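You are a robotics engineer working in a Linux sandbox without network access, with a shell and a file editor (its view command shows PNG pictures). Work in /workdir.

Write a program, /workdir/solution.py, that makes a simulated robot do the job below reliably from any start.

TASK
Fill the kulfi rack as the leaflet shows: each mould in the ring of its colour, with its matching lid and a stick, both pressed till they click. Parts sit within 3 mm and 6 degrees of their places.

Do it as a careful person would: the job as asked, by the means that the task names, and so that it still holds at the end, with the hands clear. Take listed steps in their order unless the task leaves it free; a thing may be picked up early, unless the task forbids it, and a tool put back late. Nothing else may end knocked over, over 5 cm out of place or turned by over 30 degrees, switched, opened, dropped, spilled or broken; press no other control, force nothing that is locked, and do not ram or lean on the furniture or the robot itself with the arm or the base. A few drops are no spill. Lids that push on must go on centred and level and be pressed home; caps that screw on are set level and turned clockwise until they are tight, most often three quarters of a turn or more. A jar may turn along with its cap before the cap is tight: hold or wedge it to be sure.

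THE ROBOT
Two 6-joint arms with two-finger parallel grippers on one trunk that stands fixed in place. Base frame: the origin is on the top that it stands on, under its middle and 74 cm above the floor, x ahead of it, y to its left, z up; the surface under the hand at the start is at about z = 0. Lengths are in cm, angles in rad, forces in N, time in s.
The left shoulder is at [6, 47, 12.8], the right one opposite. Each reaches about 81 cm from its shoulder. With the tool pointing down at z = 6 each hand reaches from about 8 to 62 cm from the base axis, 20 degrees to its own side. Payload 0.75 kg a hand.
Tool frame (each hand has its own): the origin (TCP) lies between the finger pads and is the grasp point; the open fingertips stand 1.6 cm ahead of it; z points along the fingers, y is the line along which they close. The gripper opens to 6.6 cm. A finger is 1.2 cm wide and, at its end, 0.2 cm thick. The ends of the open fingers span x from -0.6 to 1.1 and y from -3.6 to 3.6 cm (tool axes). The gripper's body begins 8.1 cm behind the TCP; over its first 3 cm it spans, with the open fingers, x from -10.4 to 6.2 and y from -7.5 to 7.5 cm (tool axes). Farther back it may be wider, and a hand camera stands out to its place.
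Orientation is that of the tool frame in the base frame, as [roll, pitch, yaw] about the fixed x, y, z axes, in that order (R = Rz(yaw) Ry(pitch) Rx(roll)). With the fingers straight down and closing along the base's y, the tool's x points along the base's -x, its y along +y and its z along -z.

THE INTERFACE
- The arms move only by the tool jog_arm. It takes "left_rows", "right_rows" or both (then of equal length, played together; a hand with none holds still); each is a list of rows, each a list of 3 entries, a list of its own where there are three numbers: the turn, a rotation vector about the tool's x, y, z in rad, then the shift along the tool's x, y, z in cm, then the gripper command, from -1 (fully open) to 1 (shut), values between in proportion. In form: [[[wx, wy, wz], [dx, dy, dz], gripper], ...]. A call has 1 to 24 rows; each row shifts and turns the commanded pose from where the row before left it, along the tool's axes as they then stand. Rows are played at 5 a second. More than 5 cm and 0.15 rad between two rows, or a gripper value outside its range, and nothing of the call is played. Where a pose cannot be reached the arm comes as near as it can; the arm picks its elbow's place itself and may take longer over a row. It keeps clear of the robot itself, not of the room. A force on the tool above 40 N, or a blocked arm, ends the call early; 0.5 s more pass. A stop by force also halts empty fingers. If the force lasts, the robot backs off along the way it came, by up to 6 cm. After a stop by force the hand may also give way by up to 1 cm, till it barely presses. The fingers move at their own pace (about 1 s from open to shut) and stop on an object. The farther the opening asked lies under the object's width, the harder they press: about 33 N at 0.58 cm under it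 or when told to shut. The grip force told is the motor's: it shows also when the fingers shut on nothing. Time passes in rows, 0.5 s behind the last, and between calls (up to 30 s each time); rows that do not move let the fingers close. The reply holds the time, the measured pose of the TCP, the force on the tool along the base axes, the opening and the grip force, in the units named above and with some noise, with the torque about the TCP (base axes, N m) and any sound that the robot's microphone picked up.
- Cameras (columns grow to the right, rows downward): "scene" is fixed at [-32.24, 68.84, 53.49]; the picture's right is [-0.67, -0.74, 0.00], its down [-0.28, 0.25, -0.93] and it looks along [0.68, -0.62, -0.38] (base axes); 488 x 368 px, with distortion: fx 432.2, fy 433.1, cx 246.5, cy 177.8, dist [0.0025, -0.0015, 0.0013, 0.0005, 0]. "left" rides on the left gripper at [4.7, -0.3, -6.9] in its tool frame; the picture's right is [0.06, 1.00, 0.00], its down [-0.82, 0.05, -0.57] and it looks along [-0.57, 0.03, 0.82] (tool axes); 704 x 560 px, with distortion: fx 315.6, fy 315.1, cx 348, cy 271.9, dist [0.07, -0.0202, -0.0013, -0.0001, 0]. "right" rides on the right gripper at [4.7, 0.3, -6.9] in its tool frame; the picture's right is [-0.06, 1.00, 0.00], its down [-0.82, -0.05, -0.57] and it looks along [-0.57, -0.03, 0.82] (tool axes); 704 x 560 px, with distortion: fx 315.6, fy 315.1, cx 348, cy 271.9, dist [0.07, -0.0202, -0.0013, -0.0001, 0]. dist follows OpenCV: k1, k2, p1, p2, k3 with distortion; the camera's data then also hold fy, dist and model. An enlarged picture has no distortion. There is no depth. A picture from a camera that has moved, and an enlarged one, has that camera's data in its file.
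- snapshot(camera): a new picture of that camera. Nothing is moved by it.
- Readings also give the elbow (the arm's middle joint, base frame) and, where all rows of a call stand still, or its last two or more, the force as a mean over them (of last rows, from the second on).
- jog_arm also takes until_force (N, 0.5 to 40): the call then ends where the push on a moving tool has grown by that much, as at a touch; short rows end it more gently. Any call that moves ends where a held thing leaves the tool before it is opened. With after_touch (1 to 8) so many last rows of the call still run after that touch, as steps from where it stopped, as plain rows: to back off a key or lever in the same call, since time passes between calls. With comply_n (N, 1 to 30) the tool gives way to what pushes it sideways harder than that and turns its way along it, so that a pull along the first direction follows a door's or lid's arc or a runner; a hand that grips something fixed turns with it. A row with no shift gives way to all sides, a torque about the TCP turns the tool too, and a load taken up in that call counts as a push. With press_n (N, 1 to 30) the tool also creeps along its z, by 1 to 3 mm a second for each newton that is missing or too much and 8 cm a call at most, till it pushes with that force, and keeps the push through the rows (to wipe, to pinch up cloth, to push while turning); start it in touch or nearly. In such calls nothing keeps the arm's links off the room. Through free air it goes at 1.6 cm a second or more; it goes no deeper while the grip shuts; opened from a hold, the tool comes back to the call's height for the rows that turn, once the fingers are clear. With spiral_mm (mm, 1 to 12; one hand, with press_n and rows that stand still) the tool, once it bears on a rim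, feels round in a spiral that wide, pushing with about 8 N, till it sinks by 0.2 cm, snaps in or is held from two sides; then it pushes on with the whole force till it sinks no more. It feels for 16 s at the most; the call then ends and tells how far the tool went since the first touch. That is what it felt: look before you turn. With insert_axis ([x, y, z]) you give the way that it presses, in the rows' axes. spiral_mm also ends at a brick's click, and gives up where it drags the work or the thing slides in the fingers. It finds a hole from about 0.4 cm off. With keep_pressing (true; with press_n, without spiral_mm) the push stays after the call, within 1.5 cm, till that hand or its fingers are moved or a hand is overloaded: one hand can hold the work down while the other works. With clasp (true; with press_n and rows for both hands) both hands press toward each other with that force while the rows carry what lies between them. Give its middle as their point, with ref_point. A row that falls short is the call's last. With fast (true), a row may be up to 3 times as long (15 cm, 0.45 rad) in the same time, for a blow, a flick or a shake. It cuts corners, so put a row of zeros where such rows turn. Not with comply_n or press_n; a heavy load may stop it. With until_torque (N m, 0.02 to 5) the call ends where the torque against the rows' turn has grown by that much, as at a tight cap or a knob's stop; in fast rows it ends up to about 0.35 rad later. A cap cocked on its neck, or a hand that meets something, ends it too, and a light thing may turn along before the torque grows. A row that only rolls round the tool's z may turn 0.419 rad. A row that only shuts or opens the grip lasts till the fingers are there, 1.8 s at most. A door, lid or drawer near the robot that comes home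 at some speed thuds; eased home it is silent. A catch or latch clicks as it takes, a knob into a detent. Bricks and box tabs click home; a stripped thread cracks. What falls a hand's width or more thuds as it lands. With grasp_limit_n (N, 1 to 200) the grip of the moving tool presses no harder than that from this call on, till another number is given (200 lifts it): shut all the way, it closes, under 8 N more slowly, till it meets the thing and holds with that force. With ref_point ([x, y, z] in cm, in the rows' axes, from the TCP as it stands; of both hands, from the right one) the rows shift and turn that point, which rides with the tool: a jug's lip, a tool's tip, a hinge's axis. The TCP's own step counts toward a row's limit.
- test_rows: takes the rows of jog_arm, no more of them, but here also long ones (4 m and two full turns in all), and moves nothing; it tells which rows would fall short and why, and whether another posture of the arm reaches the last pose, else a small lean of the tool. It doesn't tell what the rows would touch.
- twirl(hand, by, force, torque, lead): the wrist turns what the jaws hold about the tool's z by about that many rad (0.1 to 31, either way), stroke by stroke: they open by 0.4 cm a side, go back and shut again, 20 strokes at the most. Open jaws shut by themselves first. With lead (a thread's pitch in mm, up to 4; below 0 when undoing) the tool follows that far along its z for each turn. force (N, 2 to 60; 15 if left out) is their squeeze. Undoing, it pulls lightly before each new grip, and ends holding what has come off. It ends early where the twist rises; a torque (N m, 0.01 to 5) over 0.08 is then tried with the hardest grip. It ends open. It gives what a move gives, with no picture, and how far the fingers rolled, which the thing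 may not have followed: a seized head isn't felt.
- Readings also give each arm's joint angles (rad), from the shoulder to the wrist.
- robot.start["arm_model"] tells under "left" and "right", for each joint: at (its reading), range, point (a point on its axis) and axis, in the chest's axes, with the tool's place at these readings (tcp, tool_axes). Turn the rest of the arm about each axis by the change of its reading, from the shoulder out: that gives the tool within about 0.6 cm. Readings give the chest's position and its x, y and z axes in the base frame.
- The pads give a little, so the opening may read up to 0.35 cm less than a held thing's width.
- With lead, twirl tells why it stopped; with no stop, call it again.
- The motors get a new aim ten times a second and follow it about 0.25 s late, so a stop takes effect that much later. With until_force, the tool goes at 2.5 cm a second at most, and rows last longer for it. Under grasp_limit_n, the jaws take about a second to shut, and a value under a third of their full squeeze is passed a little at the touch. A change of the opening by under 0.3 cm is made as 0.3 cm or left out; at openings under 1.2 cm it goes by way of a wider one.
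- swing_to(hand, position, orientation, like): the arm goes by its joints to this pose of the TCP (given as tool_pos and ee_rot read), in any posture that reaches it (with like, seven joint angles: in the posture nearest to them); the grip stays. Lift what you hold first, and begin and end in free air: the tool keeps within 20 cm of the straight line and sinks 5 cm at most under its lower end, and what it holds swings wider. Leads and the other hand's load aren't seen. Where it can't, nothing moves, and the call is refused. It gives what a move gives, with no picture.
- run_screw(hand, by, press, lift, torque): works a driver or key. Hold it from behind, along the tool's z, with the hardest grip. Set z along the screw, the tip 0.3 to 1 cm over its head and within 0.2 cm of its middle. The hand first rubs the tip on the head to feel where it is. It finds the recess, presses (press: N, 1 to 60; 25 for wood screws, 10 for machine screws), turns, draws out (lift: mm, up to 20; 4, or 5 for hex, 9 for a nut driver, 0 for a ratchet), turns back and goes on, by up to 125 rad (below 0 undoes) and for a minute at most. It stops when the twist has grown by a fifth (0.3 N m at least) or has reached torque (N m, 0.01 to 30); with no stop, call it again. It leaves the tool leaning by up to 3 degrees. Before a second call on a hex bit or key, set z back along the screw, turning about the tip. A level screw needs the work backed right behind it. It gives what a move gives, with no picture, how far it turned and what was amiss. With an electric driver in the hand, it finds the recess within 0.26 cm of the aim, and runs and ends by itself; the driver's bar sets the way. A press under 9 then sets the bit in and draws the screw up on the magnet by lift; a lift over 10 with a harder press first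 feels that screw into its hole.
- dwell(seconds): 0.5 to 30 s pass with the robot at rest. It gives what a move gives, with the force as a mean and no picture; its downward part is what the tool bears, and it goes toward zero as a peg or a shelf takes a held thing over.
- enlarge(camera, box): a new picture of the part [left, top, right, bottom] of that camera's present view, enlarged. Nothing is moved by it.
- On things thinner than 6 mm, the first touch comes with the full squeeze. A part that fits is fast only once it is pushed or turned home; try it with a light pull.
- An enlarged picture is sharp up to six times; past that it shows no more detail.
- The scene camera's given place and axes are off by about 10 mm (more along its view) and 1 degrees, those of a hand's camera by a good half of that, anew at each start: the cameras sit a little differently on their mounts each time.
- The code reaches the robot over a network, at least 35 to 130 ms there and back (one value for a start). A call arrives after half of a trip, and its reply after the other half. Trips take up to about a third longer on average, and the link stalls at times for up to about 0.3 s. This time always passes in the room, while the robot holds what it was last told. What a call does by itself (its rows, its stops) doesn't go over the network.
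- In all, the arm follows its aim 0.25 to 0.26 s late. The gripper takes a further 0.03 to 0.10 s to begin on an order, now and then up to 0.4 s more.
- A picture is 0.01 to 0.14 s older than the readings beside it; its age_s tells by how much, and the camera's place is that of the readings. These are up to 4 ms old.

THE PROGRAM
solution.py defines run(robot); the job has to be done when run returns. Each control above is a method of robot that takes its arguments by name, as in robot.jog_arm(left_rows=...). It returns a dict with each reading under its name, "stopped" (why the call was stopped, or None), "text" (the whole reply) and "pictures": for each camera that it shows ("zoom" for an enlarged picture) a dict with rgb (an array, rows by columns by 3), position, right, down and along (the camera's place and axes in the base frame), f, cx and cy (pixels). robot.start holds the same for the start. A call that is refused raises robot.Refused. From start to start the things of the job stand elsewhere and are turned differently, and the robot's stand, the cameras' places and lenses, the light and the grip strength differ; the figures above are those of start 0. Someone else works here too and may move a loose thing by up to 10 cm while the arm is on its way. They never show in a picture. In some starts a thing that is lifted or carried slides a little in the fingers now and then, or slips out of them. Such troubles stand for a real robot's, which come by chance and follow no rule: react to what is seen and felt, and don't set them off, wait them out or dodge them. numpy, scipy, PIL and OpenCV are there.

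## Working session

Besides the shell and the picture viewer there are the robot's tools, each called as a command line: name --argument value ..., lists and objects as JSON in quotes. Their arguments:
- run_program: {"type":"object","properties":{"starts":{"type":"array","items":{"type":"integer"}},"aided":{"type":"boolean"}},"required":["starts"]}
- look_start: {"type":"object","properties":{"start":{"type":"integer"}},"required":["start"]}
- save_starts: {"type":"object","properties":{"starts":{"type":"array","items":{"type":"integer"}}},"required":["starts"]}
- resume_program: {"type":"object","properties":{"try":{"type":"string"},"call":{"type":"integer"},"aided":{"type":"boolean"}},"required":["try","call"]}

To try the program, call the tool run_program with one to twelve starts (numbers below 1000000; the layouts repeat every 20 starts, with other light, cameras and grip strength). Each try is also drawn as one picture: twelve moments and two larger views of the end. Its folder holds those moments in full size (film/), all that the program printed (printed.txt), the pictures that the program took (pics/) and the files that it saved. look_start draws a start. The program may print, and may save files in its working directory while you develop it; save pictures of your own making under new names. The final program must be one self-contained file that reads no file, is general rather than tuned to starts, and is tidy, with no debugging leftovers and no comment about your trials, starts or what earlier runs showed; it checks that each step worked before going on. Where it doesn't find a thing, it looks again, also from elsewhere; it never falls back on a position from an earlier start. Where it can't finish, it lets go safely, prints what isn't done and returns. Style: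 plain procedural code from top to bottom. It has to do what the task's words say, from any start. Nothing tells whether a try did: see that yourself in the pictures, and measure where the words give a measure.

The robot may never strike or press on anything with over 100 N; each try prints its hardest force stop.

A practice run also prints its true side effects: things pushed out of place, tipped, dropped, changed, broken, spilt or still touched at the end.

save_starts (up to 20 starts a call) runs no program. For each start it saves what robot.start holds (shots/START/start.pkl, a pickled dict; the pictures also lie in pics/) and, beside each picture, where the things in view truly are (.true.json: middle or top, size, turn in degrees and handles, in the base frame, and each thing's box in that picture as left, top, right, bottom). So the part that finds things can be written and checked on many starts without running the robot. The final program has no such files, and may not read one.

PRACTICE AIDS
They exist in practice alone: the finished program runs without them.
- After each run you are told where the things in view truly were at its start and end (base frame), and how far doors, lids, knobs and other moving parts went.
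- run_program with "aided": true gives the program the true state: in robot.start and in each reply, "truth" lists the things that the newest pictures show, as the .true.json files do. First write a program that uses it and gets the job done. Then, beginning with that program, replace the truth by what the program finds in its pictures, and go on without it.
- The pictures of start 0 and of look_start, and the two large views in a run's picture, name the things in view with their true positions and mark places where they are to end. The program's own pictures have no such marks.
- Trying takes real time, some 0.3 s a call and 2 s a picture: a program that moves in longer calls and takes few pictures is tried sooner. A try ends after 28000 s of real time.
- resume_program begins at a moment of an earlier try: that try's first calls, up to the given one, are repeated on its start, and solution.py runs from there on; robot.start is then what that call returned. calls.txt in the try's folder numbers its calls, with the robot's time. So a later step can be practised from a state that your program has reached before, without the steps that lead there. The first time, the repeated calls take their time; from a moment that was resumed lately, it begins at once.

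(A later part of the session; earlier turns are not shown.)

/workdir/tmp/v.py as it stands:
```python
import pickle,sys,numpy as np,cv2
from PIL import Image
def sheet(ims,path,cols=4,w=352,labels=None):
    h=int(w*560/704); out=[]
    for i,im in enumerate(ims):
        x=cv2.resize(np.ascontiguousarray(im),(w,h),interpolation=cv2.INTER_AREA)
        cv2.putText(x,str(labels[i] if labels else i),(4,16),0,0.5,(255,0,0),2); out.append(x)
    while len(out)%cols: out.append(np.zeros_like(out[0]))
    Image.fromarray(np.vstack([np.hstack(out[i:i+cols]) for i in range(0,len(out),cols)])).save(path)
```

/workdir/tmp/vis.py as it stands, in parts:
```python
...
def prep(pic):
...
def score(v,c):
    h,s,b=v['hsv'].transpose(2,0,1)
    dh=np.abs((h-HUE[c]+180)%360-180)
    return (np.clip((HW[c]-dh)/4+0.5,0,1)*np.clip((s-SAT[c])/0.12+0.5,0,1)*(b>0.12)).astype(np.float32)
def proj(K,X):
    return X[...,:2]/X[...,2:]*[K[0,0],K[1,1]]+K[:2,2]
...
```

run_program --starts '[1]'

```text
start 1: the program ran to its end; ended at 22 s after 25 calls; force stops 0; side effects: none; picture: runs/006_start1/film.png
truly, at the start (base frame, cm): kulfi rack middle [38.3, 6.9, 2.8], turned -17.0 degrees; pink kulfi mould middle [25.3, 30.7, 5.3], turned -91.0 degrees; yellow kulfi mould middle [38.6, 40.9, 5.3], turned -91.0 degrees; green kulfi mould middle [42.3, 30.3, 5.3], turned -91.0 degrees; orange kulfi mould middle [33.8, 30.5, 5.3], turned -91.0 degrees; blue kulfi mould middle [29.6, 41.1, 5.3], turned -91.0 degrees; pink mould lid middle [38.8, -16.2, 1.2], turned -94.0 degrees; kulfi stick middle [24.3, -22.2, 4.9], turned -94.0 degrees; yellow mould lid middle [25.9, -9.0, 1.2], turned -94.0 degrees; kulfi stick middle [29.1, -22.5, 4.9], turned -94.0 degrees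; green mould lid middle [29.8, -15.6, 1.2], turned -94.0 degrees; kulfi stick middle [33.9, -22.8, 4.9], turned -94.0 degrees; orange mould lid middle [43.5, -10.0, 1.2], turned -94.0 degrees; kulfi stick middle [38.6, -23.1, 4.9], turned -94.0 degrees; blue mould lid middle [34.7, -9.5, 1.2], turned -94.0 degrees; kulfi stick middle [43.4, -23.4, 4.9], turned -94.0 degrees
truly, at the end (base frame, cm): kulfi rack middle [38.3, 6.9, 2.8], turned -17.0 degrees; pink kulfi mould middle [25.3, 30.7, 5.3], turned -91.0 degrees; yellow kulfi mould middle [38.6, 40.9, 5.3], turned -91.0 degrees; green kulfi mould middle [42.3, 30.3, 5.3], turned -91.0 degrees; orange kulfi mould middle [33.8, 30.5, 5.3], turned -91.0 degrees; blue kulfi mould middle [29.6, 41.1, 5.3], turned -91.0 degrees; pink mould lid middle [38.8, -16.2, 1.2], turned -94.0 degrees; kulfi stick middle [24.3, -22.2, 4.9], turned -94.0 degrees; yellow mould lid middle [25.9, -9.0, 1.2], turned -94.0 degrees; kulfi stick middle [29.1, -22.5, 4.9], turned -94.0 degrees; green mould lid middle [29.8, -15.6, 1.2], turned -94.0 degrees; kulfi stick middle [33.9, -22.8, 4.9], turned -94.0 degrees; orange mould lid middle [43.5, -10.0, 1.2], turned -94.0 degrees; kulfi stick middle [38.6, -23.1, 4.9], turned -94.0 degrees; blue mould lid middle [34.7, -9.5, 1.2], turned -94.0 degrees; kulfi stick middle [43.4, -23.4, 4.9], turned -94.0 degrees
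```

```bash
cd /workdir; python3 -c "
import sys; sys.path.insert(0,'tmp')
from v import *
import glob
log=pickle.load(open(sorted(glob.glob('runs/*/log.pkl'))[-1],'rb'))
sheet([e['rgb'] for e in log[:5]]+[log[6]['rgb']],'tmp/a.png',3,520)
"
```

```text
(no output)
```

View /workdir/tmp/a.png

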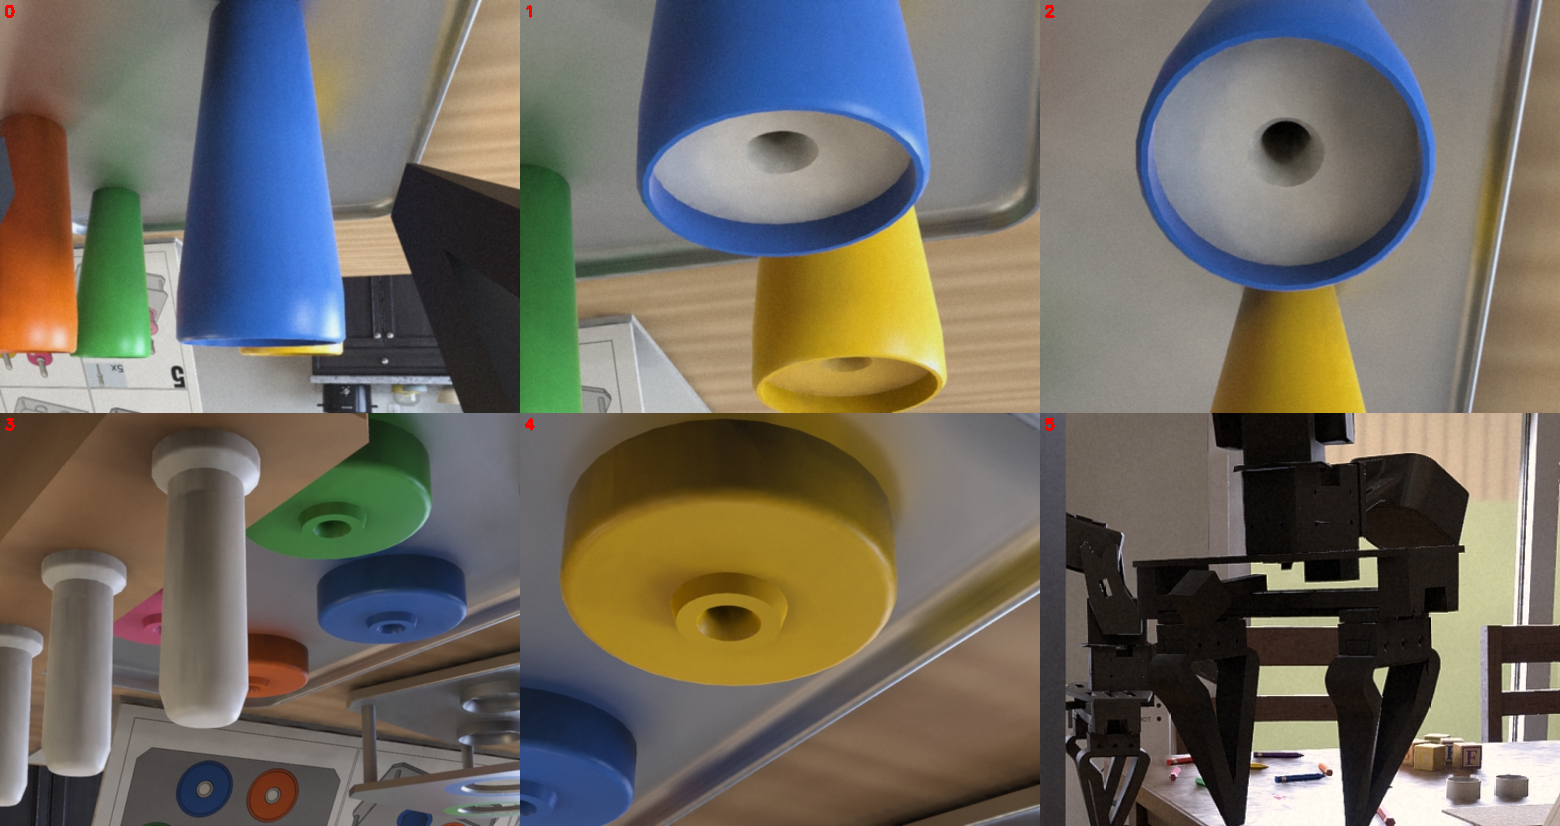

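```bash
cd /workdir; cat > tmp/prof.py <<'E'
import sys; sys.path.insert(0,'tmp')
from vis import *
import pickle
from PIL import Image
log=pickle.load(open('runs/006_start1/log.pkl','rb'))
V=[prep(e) for e in log[:5]]
a=np.arange(180)*2*np.pi/180
def circ(z,r): return np.c_[r*np.cos(a),r*np.sin(a),z+0*a]
def pose(v,c,x):
    R=v['R'].T@Ro.from_rotvec([x[3],x[4],0]).as_matrix(); return R,v['R'].T@(np.array(c)+x[:3]-v['p'])
def P(v,c,x,z,r):
    R,t=pose(v,c,x); return proj(v['K'],circ(z,r)@R.T+t)
def dpoly(poly,pts):
    p=poly.astype(float); q=np.roll(p,-1,0); d=q-p
    t=np.clip(((pts[:,None]-p)*d).sum(2)/((d*d).sum(1)+1e-12),0,1); D=np.linalg.norm(pts[:,None]-p-t[...,None]*d,axis=2).min(1)
    s=np.array([-cv2.pointPolygonTest(poly.astype(np.float32),(float(u),float(w)),False) for u,w in pts]); return D*s
def hull(v,c,x,pr):
    U=np.vstack([P(v,c,x,z,r) for z,r in pr]); return U[cv2.convexHull(U.astype(np.float32),returnPoints=False)[:,0]]
def cont(v,c,seed):
    m=(score(v,c)>0.5).astype(np.uint8); cs,hi=cv2.findContours(m,cv2.RETR_CCOMP,cv2.CHAIN_APPROX_NONE)
    i=max(range(len(cs)),key=lambda i:cv2.contourArea(cs[i])); o=cs[i][:,0].astype(float)
    ins=[cs[j] for j in range(len(cs)) if hi[0][j][3]==i]
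    o=o[(o.min(1)>3)&(o[:,0]<700)&(o[:,1]<558)]
    return o[::12],(max(ins,key=len)[::12,0].astype(float) if ins else None)
C=[29.6,41.1,0.4]
obs=[cont(V[i],'blue',0) for i in range(3)]
obs[0]=(obs[0][0][obs[0][0][:,1]>25],None)
def res(y):
    r0,z1,rt,ri,zf,rf=y[:6]; out=[]
    for i in range(3):
        x=y[6+5*i:11+5*i]
        out.append(dpoly(hull(V[i],C,x,[(0,r0),(z1,2.25),(9.7,rt)]),obs[i][0])-0.5)
        if i: out.append(np.maximum(dpoly(P(V[i],C,x,9.7,ri),obs[i][1]),dpoly(P(V[i],C,x,zf,rf),obs[i][1]))+0.5)
        out.append(x[3:]*100)
    return np.concatenate(out)
y=np.r_[1.35,8.7,2.23,2.08,9.1,2.08,np.zeros(15)]
for fs in (30,5,1): y=least_squares(res,y,loss='soft_l1',f_scale=fs,diff_step=1e-4,x_scale=0.1).x
print('mould',y.round(3),np.median(abs(res(y))))
ims=[(v['rgb']**0.8*255).astype(np.uint8).copy() for v in V]
def draw(i,U,col=(255,0,0)): 
    for u in U[::3]: cv2.circle(ims[i],tuple(int(round(k)) for k in u),1,col,-1)
for i in range(3):
    x=y[6+5*i:11+5*i]
    for z,r in [(0,y[0]),(y[1],2.25),(9.7,y[2]),(9.7,y[3]),(y[4],y[5]),(y[4],0.55)]: draw(i,P(V[i],C,x,z,r))
C=[25.9,-9,0.4]; o=cont(V[4],'yellow',0)[0]; o=o[o[:,1]>120]
def res(y): return np.r_[dpoly(hull(V[4],C,y[3:],[(0,2.6),(y[0],2.6),(y[0]+0.1,y[1])]),o)-0.5,y[6:]*50,(y[0]-1.2)*10]
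y=np.r_[1.2,2.5,0,np.zeros(5)]
for fs in (30,5,1): y=least_squares(res,y,loss='soft_l1',f_scale=fs,diff_step=1e-4,x_scale=0.1).x
print('lid',y.round(3),np.median(abs(res(y))))
for z,r in [(0,2.6),(y[0],2.6),(y[0]+.1,y[1]),(1.3,.9),(1.6,.75),(1.6,.5)]: draw(4,P(V[4],C,y[3:],z,r))
Image.fromarray(np.vstack([np.hstack([ims[0],ims[2]]),np.hstack([ims[3],ims[4]])])).save('tmp/a.png')
E
time python3 tmp/prof.py
```

```text
mould [ 1.311e+00  8.616e+00  2.262e+00  2.094e+00  9.095e+00  2.222e+00
 -7.110e-01 -2.390e-01 -5.710e-01 -4.500e-02 -3.000e-03 -1.059e+00
 -1.710e-01 -3.310e-01 -2.800e-02  1.100e-02 -1.053e+00 -6.300e-02
  7.500e-02  2.300e-02  8.000e-03] 1.1100610117414682
lid [ 1.35400e+00  2.73700e+00  2.27603e+02  4.10000e-01 -7.53000e-01
 -1.10100e+00  4.90000e-02  2.00000e-02] 0.6794454878954546
real	0m8.176s
user	0m8.254s
sys	0m0.100s
```

View /workdir/tmp/a.png

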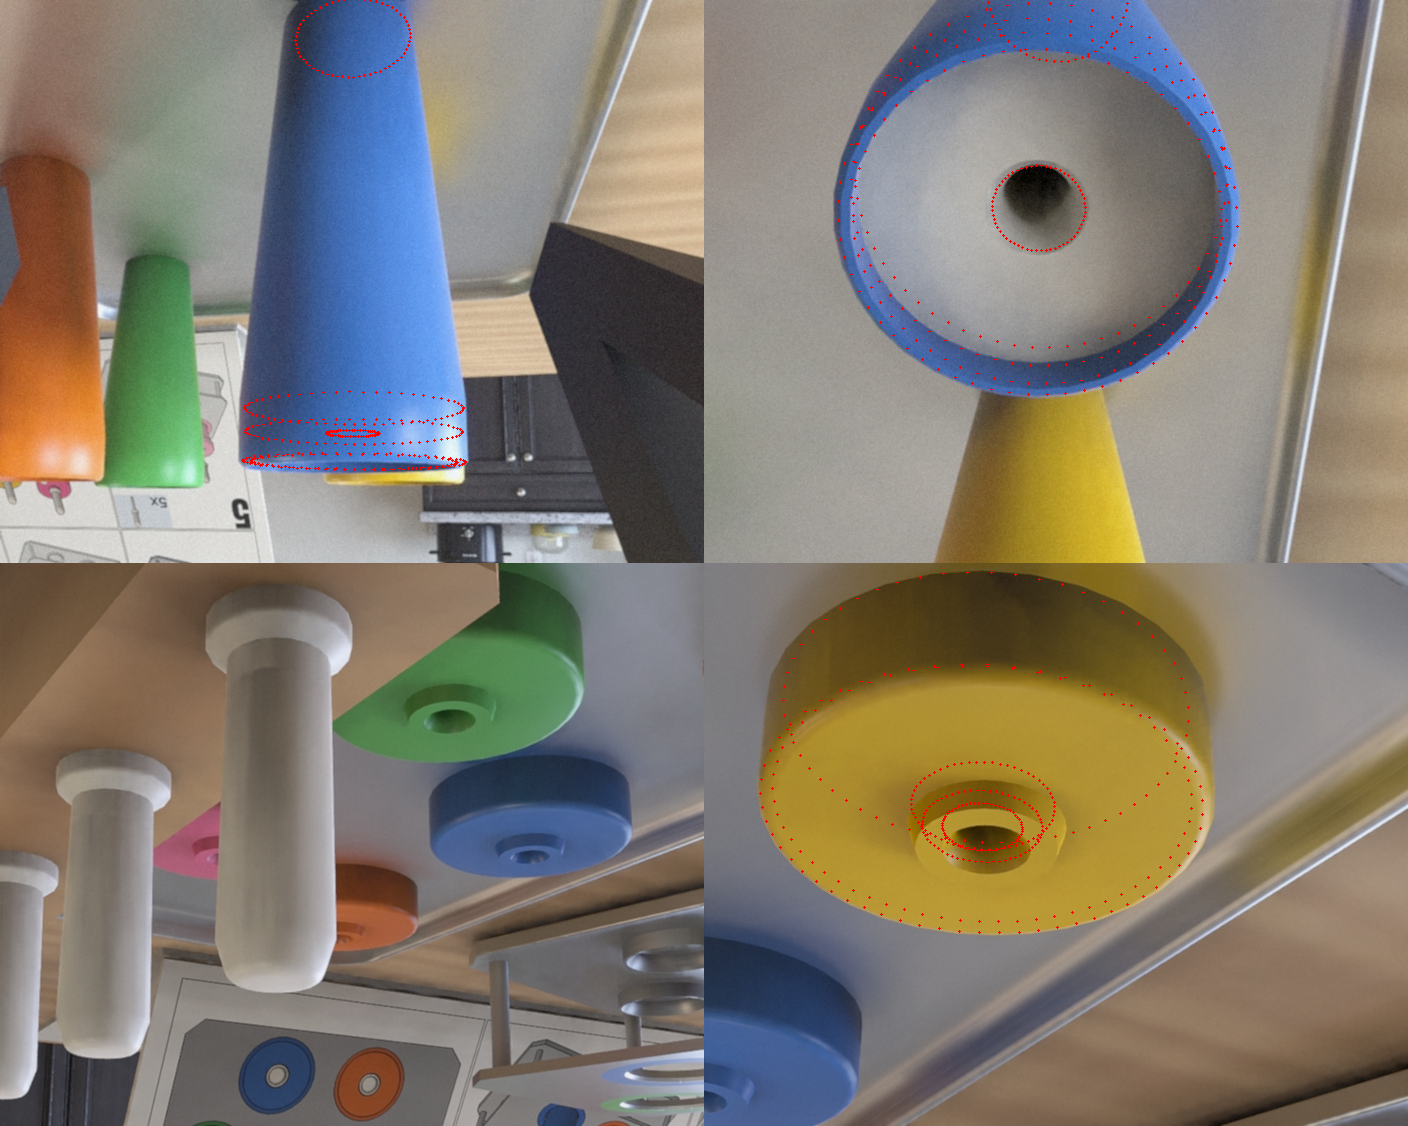

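```bash
cd /workdir; cat > tmp/kin.py <<'E'
import numpy as np, pickle
from scipy.spatial.transform import Rotation as Ro
np.set_printoptions(linewidth=200,suppress=True)
I=[0,1,3,4,5,6]
def mk(st,h):
    m=st['arm_model'][h]; c=np.array(st['chest position'])
    ax=np.array(m['axis'])[I]; ax/=np.linalg.norm(ax,axis=1)[:,None]
    return dict(at=np.array(m['at'])[I],pt=np.array(m['point'])[I]+c,ax=ax,p=np.array(m['tcp'])+c,R=Ro.from_matrix(np.array(m['tool_axes']).T).as_matrix())
def fk(m,q):
    R=np.eye(3);t=np.zeros(3);A=[];P=[]
    for a,p,d in zip(m['ax'],m['pt'],q-m['at']):
        A.append(R@a);P.append(R@p+t); Q=Ro.from_rotvec(a*d).as_matrix(); t=t+R@(p-Q@p); R=R@Q
    p=R@m['p']+t; A=np.array(A)
    return p,R@m['R'],np.vstack([np.cross(A,p-np.array(P)).T,A.T])
def ik(m,p,R,q):
    for i in range(30):
        p0,R0,J=fk(m,q); e=np.r_[p-p0,Ro.from_matrix(R@R0.T).as_rotvec()]
        if np.abs(e).max()<1e-5: break
        q=q+np.linalg.solve(J,e)
    return q
def pose(r,h): return np.array(r[h+'_tool_pos']), Ro.from_euler('xyz',r[h+'_ee_rot']).as_matrix()
if __name__=='__main__':
  for run in ('005_start1','005_start12'):
    st,log=pickle.load(open(f'runs/{run}/log.pkl','rb'))
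    for h in ('left','right'):
        m=mk(st,h); prev=np.array(st[h+'_joint angles'])[I]; D=[];T=[]
        for i,e in enumerate(log):
            if e.get('h')!=h or (h=='left' and (i>21 or 2<i<14)): continue
            qr=np.array(e['r'][h+'_joint angles'])[I]; q=ik(m,*pose(e['r'],h),qr); qc=ik(m,e['p'],e['R'],q)
            J=fk(m,q)[2]; tau=J.T@np.r_[np.array(e['r'][h+'_force'])/100,e['r'][h+'_torque']]
            if run=='005_start1': print(h,i,'move',(q-prev).round(2),'lag',((qc-q)*1000).round(0),'tau',tau.round(2),'ikerr',((q-qr)*1000).round(0)); 
            prev=q; D.append(qc-q);T.append(tau)
        D=np.array(D);T=np.array(T)
        print(h,[np.polyfit(T[:,j],D[:,j]*1000,1).round(1) for j in range(6)])
E
python3 tmp/kin.py
```

```text
left 1 move [ 0.27 -0.13  0.27 -0.   -0.13  0.28] lag [ -9. -17.  -1.   5.  -2.  -5.] tau [-0.05 -0.38 -3.05  0.01 -2.22 -0.05] ikerr [ 0. -1.  0. -2. -1.  0.]
left 2 move [-0. -0.  0. -0. -0. -0.] lag [ -9. -17.  -2.   5.  -1.  -5.] tau [ 0.17 -0.79 -3.38  0.18 -2.28 -0.  ] ikerr [ 0. -1.  1.  0. -1. -1.]
left 14 move [-0.3   0.26 -0.56  0.    0.28 -0.29] lag [  8.  19. -31.   5.  15.   6.] tau [-0.1   1.63  2.88 -0.11  2.35  0.01] ikerr [-1.  1. -2. -1.  1. -1.]
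left 15 move [ 0.   -0.05  0.35  0.   -0.28 -0.  ] lag [  8. -24.  17.   3. -13.   6.] tau [-0.02 -0.76 -3.41 -0.05 -2.7  -0.01] ikerr [-0.  2. -2.  0.  1.  0.]
left 16 move [-0.    0.12 -0.23  0.    0.09 -0.87] lag [ 0.  8. -8. -0.  3. -2.] tau [-0.07  1.93  3.43 -0.09  2.57 -0.01] ikerr [-0.  1. -1.  0.  1. -1.]
left 17 move [ 0.   -0.22  0.43 -0.01 -0.45  0.  ] lag [  2. -20.   6.  -5.  -4.   1.] tau [ 0.07 -0.4  -3.05  0.09 -2.34  0.02] ikerr [ 0.  1. -1.  1. -1. -1.]
left 18 move [ 0.    0.19 -0.26 -0.01 -0.03  0.  ] lag [-1.  2.  0.  1. -9. -3.] tau [0.28 1.25 3.22 0.1  2.56 0.01] ikerr [ 1.  2. -3. -0.  2.  1.]
left 19 move [-0.03 -0.19  0.18  0.02  0.36 -0.74] lag [  0. -11.  -7.  -3.  13.  -0.] tau [ 0.12 -0.42 -2.91  0.11 -2.51 -0.02] ikerr [-0. -1.  0.  1. -1.  0.]
left 20 move [ 0.04  0.09 -0.18 -0.01  0.08  2.3 ] lag [ 0.  5. -1.  4. -2.  3.] tau [ 0.09  1.38  3.18 -0.03  2.24 -0.01] ikerr [ 2.  1. -2. -1.  1.  2.]
left 21 move [ 0.02 -0.02  0.15 -0.21 -0.26 -0.66] lag [ -0. -18.   5.  -0.  -8.  -9.] tau [ 0.34 -0.34 -2.36 -0.02 -1.87  0.04] ikerr [ 0.  2. -2.  0.  3.  0.]
left [array([-10.2,   0.8]), array([ 12.6, -11.1]), array([-2. , -3.3]), array([-8.5,  1.8]), array([ 0.8, -0.6]), array([-29.4,  -0.9])]
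right 0 move [-0.03 -0.42  0.43  0.   -0.03 -0.03] lag [-1.  4. -7. -3.  7. -1.] tau [ 0.03 -0.02 -1.99 -0.06 -1.52 -0.01] ikerr [-1.  0. -0.  1.  1. -2.]
right 30 move [-0.04  0.49 -0.44  0.   -0.05 -0.04] lag [-2. 12. -8. -4. -2. -2.] tau [-0.31  0.64  2.72 -0.21  1.64  0.02] ikerr [-1. -1.  1.  2. -1. -2.]
right 31 move [ 0.07  0.07  0.14  0.   -0.22  0.07] lag [  4.   6.  17.  -4. -16.   4.] tau [-0.11 -1.03 -1.05 -0.09 -0.15 -0.04] ikerr [-1.  1.  1. -0.  1. -1.]
right 32 move [-0.07 -0.02 -0.01 -0.    0.06 -0.94] lag [ -3. -27.   4.  -4.  -2.  -5.] tau [ 0.49  1.67  1.07  0.3  -0.2   0.04] ikerr [-1.  0.  0.  1. -1. -0.]
right 33 move [-0.09 -0.57  0.72  0.11 -0.68 -0.16] lag [ -2. -14.  18.   1. -15.   0.] tau [-0.23 -0.07 -1.96 -0.09 -1.02 -0.05] ikerr [ 0. -0.  2. -1. -1.  3.]
right 34 move [ 0.27  0.09 -0.09 -0.64  0.26  1.46] lag [  2.   8. -10.  -1.   6.  -4.] tau [-0.28  0.31  1.53  0.32  0.65  0.05] ikerr [ 1.  1.  0. -0. -1.  1.]
right 35 move [ 0.03  0.5  -0.87  0.49  0.43 -1.08] lag [ 2.  6. -7.  3.  3. -6.] tau [-0.21  1.2   2.95 -0.1   1.79  0.  ] ikerr [-1.  0.  3.  0. -3. -0.]
right 36 move [ 0.05  0.    0.14 -0.03 -0.39 -0.02] lag [  5. -15.   3.  -5.   0.   2.] tau [-0.13 -0.66 -2.44 -0.1  -1.5  -0.02] ikerr [ 0. -1.  4.  0. -3.  1.]
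right 37 move [ 0.    0.03  0.07 -0.04 -0.29  0.03] lag [  1.   1.  17.  -9. -15.  10.] tau [-0.24 -1.57 -1.28 -0.05 -0.31  0.02] ikerr [ 0.  1.  2. -1. -2. -0.]
right 38 move [-0.01  0.02  0.05 -0.07 -0.24  0.05] lag [-4.  3. 11. -1. -9.  4.] tau [ 0.19 -1.8  -1.52  0.06 -0.48  0.08] ikerr [-1.  0.  1.  4. -0. -3.]
right 40 move [ 0.12  0.07 -0.11 -0.51  0.27  0.81] lag [  1.   8. -13.   0.   6.  -8.] tau [-1.23  0.17  2.28  0.23  1.54  0.01] ikerr [-1. -1.  3. -2. -0.  2.]
right 42 move [-0.12 -0.05  0.06  0.61 -0.31 -0.97] lag [ -5. -25.  -2.  27.  -9. -22.] tau [ 0.69  1.51 -0.19  0.05 -0.28 -0.04] ikerr [ 1.  0.  2.  1. -1. -2.]
right 43 move [-0.04 -0.07 -0.21  0.04  0.95  0.09] lag [-6. -8. -9.  3.  8. -3.] tau [ 0.27  1.06  1.35  0.05  0.46 -0.02] ikerr [ 0. -1.  4.  0. -3. -0.]
right [array([-4. , -1.1]), array([-4.6, -2.5]), array([-4. ,  1.6]), array([5.2, 0.1]), array([ 2.6, -3.1]), array([50.9, -2.6])]
left [array([-0.9,  0.1]), array([  8. , -17.7]), array([-1. , 10.9]), array([10.4,  0.2]), array([-0.8, -9.4]), array([-3.6, -0.8])]
right [array([-2.5, -1.4]), array([-3.8,  2. ]), array([-4.8, -3.9]), array([-7.8,  0.5]), array([ 4.9, -1.6]), array([57. , -3.9])]
```

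```bash
cd /workdir; (sed '/^if __name__/,$d' tmp/kin.py; cat <<'E'
DOWN=np.diag([-1.,1,-1])
def att(az,tilt,roll=0):
    return Ro.from_euler('z',az).as_matrix()@Ro.from_euler('y',-tilt).as_matrix()@DOWN@Ro.from_euler('z',roll).as_matrix()
def run(robot):
    r=robot.start; D=np.radians
    cmd={}; log=[]; M={h:mk(r,h) for h in ('left','right')}
    def go(h,p,R,g=-1,tag='',**k):
        p=np.array(p,float); p0,R0=cmd[h]
        w=Ro.from_matrix(R0.T@R).as_rotvec()
        n=int(max(1,np.ceil(np.linalg.norm(p-p0)/3),np.ceil(np.linalg.norm(w)/0.13)))
        rows=[];Rc=R0
        for i in range(n):
            rows.append([list(w/n),list(Rc.T@(p-p0)/n),g]); Rc=Rc@Ro.from_rotvec(w/n).as_matrix()
        r=robot.jog_arm(**{h+'_rows':rows},**k)
        cmd[h]=(p,R); log.append(dict(h=h,p=p,R=R,r=r,tag=tag)); return r
    for h,p,R in (('left',[22,12,14],att(D(-60),0)),('right',[22,18,14],att(D(75),D(40)))):
        if h=='right': go('left',[25,45,25],att(0,0)); 
        r=robot.swing_to(hand=h,position=p,orientation=list(Ro.from_matrix(R).as_euler('xyz')))
        print(r['text'][-300:])
        cmd[h]=(np.array(p,float),R); log.append(dict(h=h,p=cmd[h][0],R=R,r=r,tag='swing'))
        q0=ik(M[h],np.array(p,float),R,np.array(r[h+'_joint angles'])[I])
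        for d in [0.01,0.02,0.03,0.04,0.03,0.02,0.01,0,-0.01,-0.02,-0.01,0,0.005,0.01,0.015,0.02,0.02,0.02]:
            go(h,*fk(M[h],q0+d*np.array([1,1,-1,1,1,1]))[:2],tag='hyst')
        go(h,p,R,1)
        for z in (6,3,2,1.5,1,0.5,0,-0.5,-1,0,1,2,3):
            r=go(h,[p[0],p[1],z],R,1,tag='press')
            if r['stopped']: print(r['text']); break
            r=robot.dwell(seconds=0.5); log[-1]['r']=r
        go(h,p,R)
    pickle.dump((robot.start,log),open('log.pkl','wb'))
E
) > solution.py; python3 - <<'E'
import json
for s in (4,8):
    print([ (x['name'],x['centre']) for x in json.load(open(f'/workdir/shots/{s}/pics/000_left.true.json'))['things'][:2]])
E
sed -i "s/('left',\[22,12,14\]/('left',[22,12,14]/; s/('right',\[22,18,14\]/('right',[22,16,14]/" solution.py
```

```text
[('kulfi rack', [37.8, 5.7, 2.8]), ('pink kulfi mould', [26.4, 25.0, 5.3])]
[('kulfi rack', [41.7, 6.8, 2.8]), ('pink kulfi mould', [24.3, 31.0, 5.3])]
```

run_program --starts '[8]'

```text
start 8: the program ran to its end; ended at 77 s after 82 calls; force stops 1, the hardest at 52 N; side effects: none; picture: runs/007_start8/film.png
truly, at the start (base frame, cm): kulfi rack middle [41.7, 6.8, 2.8], turned -109.0 degrees; pink kulfi mould middle [24.3, 31.0, 5.3], turned -92.0 degrees; yellow kulfi mould middle [37.6, 41.0, 5.3], turned -92.0 degrees; green kulfi mould middle [41.2, 30.4, 5.3], turned -92.0 degrees; orange kulfi mould middle [32.7, 30.7, 5.3], turned -92.0 degrees; blue kulfi mould middle [28.6, 41.3, 5.3], turned -92.0 degrees; pink mould lid middle [38.2, -18.8, 1.2], turned -91.0 degrees; kulfi stick middle [24.0, -25.6, 4.9], turned -91.0 degrees; yellow mould lid middle [25.0, -12.3, 1.2], turned -91.0 degrees; kulfi stick middle [28.8, -25.6,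 4.9], turned -91.0 degrees; green mould lid middle [29.2, -18.8, 1.2], turned -91.0 degrees; kulfi stick middle [33.6, -25.7, 4.9], turned -91.0 degrees; orange mould lid middle [42.6, -12.5, 1.2], turned -91.0 degrees; kulfi stick middle [38.4, -25.7, 4.9], turned -91.0 degrees; blue mould lid middle [33.8, -12.4, 1.2], turned -91.0 degrees; kulfi stick middle [43.2, -25.8, 4.9], turned -91.0 degrees
truly, at the end (base frame, cm): kulfi rack middle [41.7, 6.8, 2.8], turned -109.0 degrees; pink kulfi mould middle [24.3, 31.0, 5.3], turned -92.0 degrees; yellow kulfi mould middle [37.6, 41.0, 5.3], turned -92.0 degrees; green kulfi mould middle [41.2, 30.4, 5.3], turned -92.0 degrees; orange kulfi mould middle [32.7, 30.7, 5.3], turned -92.0 degrees; blue kulfi mould middle [28.6, 41.3, 5.3], turned -92.0 degrees; pink mould lid middle [38.2, -18.8, 1.2], turned -91.0 degrees; kulfi stick middle [24.0, -25.6, 4.9], turned -91.0 degrees; yellow mould lid middle [25.0, -12.3, 1.2], turned -91.0 degrees; kulfi stick middle [28.8, -25.6, 4.9], turned -91.0 degrees; green mould lid middle [29.2, -18.8, 1.2], turned -91.0 degrees; orange mould lid middle [42.6, -12.5, 1.2], turned -91.0 degrees; kulfi stick middle [38.4, -25.7, 4.9], turned -91.0 degrees; blue mould lid middle [33.8, -12.4, 1.2], turned -91.0 degrees; kulfi stick middle [43.2, -25.8, 4.9], turned -91.0 degrees; steel mould tray middle [33.0, 36.2, 0.7], turned -92.0 degrees
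.7, 0.5, -0.1]
right_torque: [0.15, -0.06, -0.03]
right_gripper_width: 6.59
right_finger_force: 0.1
right_joint angles: [0.887, 0.168, 0.0, 1.356, 0.003, 1.632, 0.88]
right_elbow: [12.9, -38.6, 41.38]
chest position: [-0.02, 0.01, 12.8]
chest axes: [[1.0, 0.0, 0.0], [0.0, 1.0, 0.0], [0.0, 0.0, 1.0]]
t: 29.6
left_tool_pos: [21.47, 11.68, 1.65]
left_ee_rot: [-3.133, 0.003, 2.079]
left_force: [-0.8, -2.5, 1.7]
left_torque: [0.13, 0.07, 0.02]
left_gripper_width: 0.96
left_finger_force: 0.1
left_joint angles: [1.154, 0.298, 0.0, 1.92, 0.01, 0.92, 0.086]
left_elbow: [11.9, 33.7, 39.72]
right_tool_pos: [31.61, -15.56, 22.8]
right_ee_rot: [-3.131, -0.012, -3.136]
right_force: [0.3, 0.2, -0.2]
right_torque: [0.17, -0.05, 0.0]
right_gripper_width: 6.59
right_finger_force: 0.1
right_joint angles: [0.887, 0.168, 0.0, 1.356, 0.003, 1.632, 0.88]
right_elbow: [12.9, -38.6, 41.38]
left joints allow a turn about the tool's z of: [3.142, -2.967]
chest position: [-0.02, 0.01, 12.8]
chest axes: [[1.0, 0.0, 0.0], [0.0, 1.0, 0.0], [0.0, 0.0, 1.0]]
stops so far: 1, the hardest at 52 N
stopped in row 1 (left hand): the force on the tool passed its limit at 52 N (the readings are from after the stop); the commanded pose is now the measured one
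.11, -0.04]
right_gripper_width: 6.59
right_finger_force: 0.1
right_joint angles: [1.328, 0.635, 0.0, 1.101, -0.014, 0.738, 0.03]
right_elbow: [11.4, -25.1, 33.41]
chest position: [-0.02, 0.01, 12.8]
chest axes: [[1.0, 0.0, 0.0], [0.0, 1.0, 0.0], [0.0, 0.0, 1.0]]
stops so far: 1, the hardest at 52 N
```

```bash
cd /workdir; python3 - <<'E'
import sys,glob; sys.path.insert(0,'tmp')
from kin import *
st,log=pickle.load(open(sorted(glob.glob('runs/*/log.pkl'))[-1],'rb'))
for e in log:
    h=e['h']; m=mk(st,h)
    if not e['tag']: continue
    qr=np.array(e['r'][h+'_joint angles'])[I]; q=ik(m,*pose(e['r'],h),qr); qc=ik(m,e['p'],e['R'],q)
    if e['tag']=='swing': q0=qc
    f=e['r'].get(h+'_mean force',e['r'][h+'_force'])
    if e['tag']=='press': print(h[0],'z',e['p'][2],e['r'][h+'_tool_pos'],'lag',((qc-q)*1000).round(0),f,e['r'][h+'_torque'])
    else: print(h[0],round((qc-q0)[0]*1000),'q',((q-q0)*1000).round(1),np.round(f))
E
```

```text
l 0 q [-3.2 28.8 -4.8  1.8  8.   7.9] [  4. -10.  -0.]
l 10 q [ 7.8 29.5 -5.8  9.3  8.5  6.9] [ 2. -6. -1.]
l 20 q [20.  29.6 -5.6 18.  16.2 19.1] [-1.  2. -2.]
l 30 q [ 31.6  34.3 -16.   22.1  26.3  27.9] [-2.  7. -2.]
l 40 q [ 36.9  44.2 -27.9  36.6  38.3  39.1] [-3.  8. -2.]
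l 30 q [ 32.5  46.3 -30.6  35.2  33.4  27.9] [ 0. -3.  1.]
l 20 q [ 23.2  45.6 -28.5  24.3  31.5  21.1] [ 3. -7.  2.]
l 10 q [17.9 36.9 -9.4  8.2  9.9 19.4] [ 3. -9.  1.]
l 0 q [ 1.4 29.6 -3.8  5.9  4.8  3.5] [ 3. -9.  1.]
l -10 q [-3.2 26.3 -2.5 -6.7  0.9 -6.8] [ 4. -9.  0.]
l -20 q [-11.7   9.7  12.5 -19.6 -11.7 -11.7] [ 3. -8.  0.]
l -10 q [-12.4   9.5  13.  -12.3 -12.6 -12.4] [ 3. -6. -0.]
l 0 q [ 0.1  9.4 13.2 -4.2 -5.2 -2.2] [ 0. -2. -2.]
l 5 q [ 2.6  9.2 13.9  0.7  0.9 -0. ] [-3.  6. -2.]
l 10 q [ 9.3 14.9  5.   2.8 10.  13.2] [-3.  7. -2.]
l 15 q [11.2 17.7  0.9 12.8 14.2 16.6] [-4.  7. -3.]
l 20 q [16.7 20.8 -1.5 13.3 16.4 19.9] [-2.  6. -2.]
l 20 q [16.9 20.7 -1.3 13.3 16.3 20.2] [-3.  7. -1.]
l 20 q [16.9 20.7 -1.3 13.3 16.3 20.2] [-3.  6. -1.]
l z 6.0 [21.98, 11.94, 5.81] lag [ 0. -9.  7. -3. -6.  7.] [0.23, -1.53, 3.24] [0.12, 0.11, 0.03]
l z 3.0 [22.01, 11.88, 2.73] lag [  0. -13.   9.  -3.  -5.   7.] [0.49, -1.49, 3.5] [0.14, 0.07, 0.03]
l z 2.0 [21.95, 11.97, 1.71] lag [ -0. -11.   5.  -3.  -3.   7.] [0.09, -1.16, 2.84] [0.16, 0.1, 0.01]
l z 1.5 [21.97, 11.96, 1.63] lag [  0.  -3.  10.  -3. -16.   7.] [-1.25, 0.55, 15.26] [0.26, 0.08, -0.03]
l z 1.0 [21.96, 11.96, 1.62] lag [  1.  10.  11.  -5. -25.   9.] [-2.93, 4.62, 22.8] [0.36, 0.12, 0.02]
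l z 0.5 [21.95, 11.96, 1.62] lag [  0.  23.  11.  -4. -33.   8.] [-3.93, 9.52, 34.47] [0.37, 0.23, 0.05]
l z 0.0 [21.47, 11.68, 1.65] lag [-12.  34.  15. -10. -45.  10.] [-0.8, -2.5, 1.7] [0.13, 0.07, 0.02]
r 0 q [ 2.9  7.3 15.8  2.5  8.   6.5] [ -3. -10.  -1.]
r 10 q [ 8.5 18.7  2.8  2.8 13.6  7.6] [ -4. -11.  -1.]
r 20 q [20.3 26.1 -2.8 15.4 21.  18.9] [ -4. -11.  -1.]
r 30 q [30.8 31.3 -3.3 29.4 24.  28.6] [-2. -9. -1.]
r 40 q [ 41.6  47.8 -25.1  31.1  42.3  42.6] [ -2. -12.  -1.]
r 30 q [ 33.1  50.  -29.8  30.6  40.5  31.8] [0. 2. 1.]
r 20 q [ 24.6  50.1 -13.8  23.6  21.4  24.1] [ 3. 11.  0.]
r 10 q [13.5 50.7 -7.1 16.  13.9 11.1] [ 3. 15.  0.]
r 0 q [ 4.4 38.1  5.9 -2.2  3.2  4.3] [ 4. 14. -0.]
r -10 q [-8.5 31.8  9.2 -7.  -0.9 -7.9] [ 4. 14. -1.]
r -20 q [-17.4  17.8  25.6 -13.9 -17.6 -17.2] [ 4. 14.  0.]
r -10 q [-11.5  16.4  18.6 -11.3  -7.1 -12.4] [-1. -2. -2.]
r 0 q [  2.5  15.9  12.6 -11.5   0.8   5.6] [-3. -7. -2.]
r 5 q [ 5.6 16.2 11.6  0.6  3.3  6.9] [-1. -2. -0.]
r 10 q [13.  17.3  8.8 -2.3  6.  18. ] [-2. -8. -1.]
r 15 q [18.8 21.7  3.8  3.3 11.2 24.8] [ -4. -11.  -2.]
r 20 q [23.2 29.1 -5.1  3.5 18.5 31.5] [ -3. -12.  -1.]
r 20 q [22.9 28.9 -4.6  6.8 18.2 28.8] [ -2. -10.  -1.]
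r 20 q [22.9 28.9 -4.6  6.8 18.2 28.8] [-2. -9. -1.]
r z 6.0 [21.93, 15.85, 5.45] lag [ -0.  -8.   2.  -0. -10.  -2.] [0.61, 1.56, 3.07] [-0.21, 0.1, -0.04]
r z 3.0 [21.92, 15.83, 2.46] lag [-0. -7. -0. -4. -7.  3.] [0.39, 1.38, 2.89] [-0.18, 0.09, -0.06]
r z 2.0 [21.97, 15.83, 1.51] lag [ 1. -7.  1. -5. -9.  5.] [0.64, 1.6, 2.85] [-0.2, 0.12, -0.02]
r z 1.5 [21.98, 15.83, 1.12] lag [ 1. -4. -2. -3. -4.  3.] [0.0, -1.41, 4.83] [-0.22, 0.11, -0.03]
r z 1.0 [22.03, 15.95, 1.12] lag [ 1.  2.  1. -3. -7.  3.] [-0.92, -5.09, 8.86] [-0.28, 0.12, -0.03]
r z 0.5 [22.07, 16.07, 1.1] lag [ 1.  9.  4.  1. -9. -0.] [-2.24, -11.22, 13.87] [-0.27, 0.14, -0.06]
r z 0.0 [22.11, 16.21, 1.1] lag [ 0. 15.  5.  4. -6. -4.] [-2.09, -11.47, 16.62] [-0.26, 0.13, -0.02]
r z -0.5 [22.16, 16.33, 1.06] lag [ 1. 21.  7. -0. -7.  3.] [-3.21, -15.95, 19.58] [-0.33, 0.09, -0.04]
r z -1.0 [22.2, 16.45, 1.08] lag [ 1. 29.  7.  4. -6. -3.] [-3.16, -14.49, 21.32] [-0.3, 0.16, -0.04]
r z 0.0 [22.2, 16.45, 1.09] lag [ 1. 11.  5.  6. 14. -5.] [-0.76, -1.27, 8.81] [0.28, -0.11, 0.01]
r z 1.0 [22.13, 16.28, 1.1] lag [ 0. -4.  6.  6. 13. -5.] [0.99, 5.24, 4.79] [0.34, -0.18, 0.04]
r z 2.0 [22.02, 15.96, 1.12] lag [ -1. -15.  -1.   9.  11. -11.] [2.58, 11.32, 0.9] [0.23, -0.17, 0.03]
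r z 3.0 [21.92, 15.58, 1.13] lag [ -0. -25.  -8.   4.   5.  -4.] [2.53, 10.82, -2.22] [0.26, -0.09, -0.01]
```

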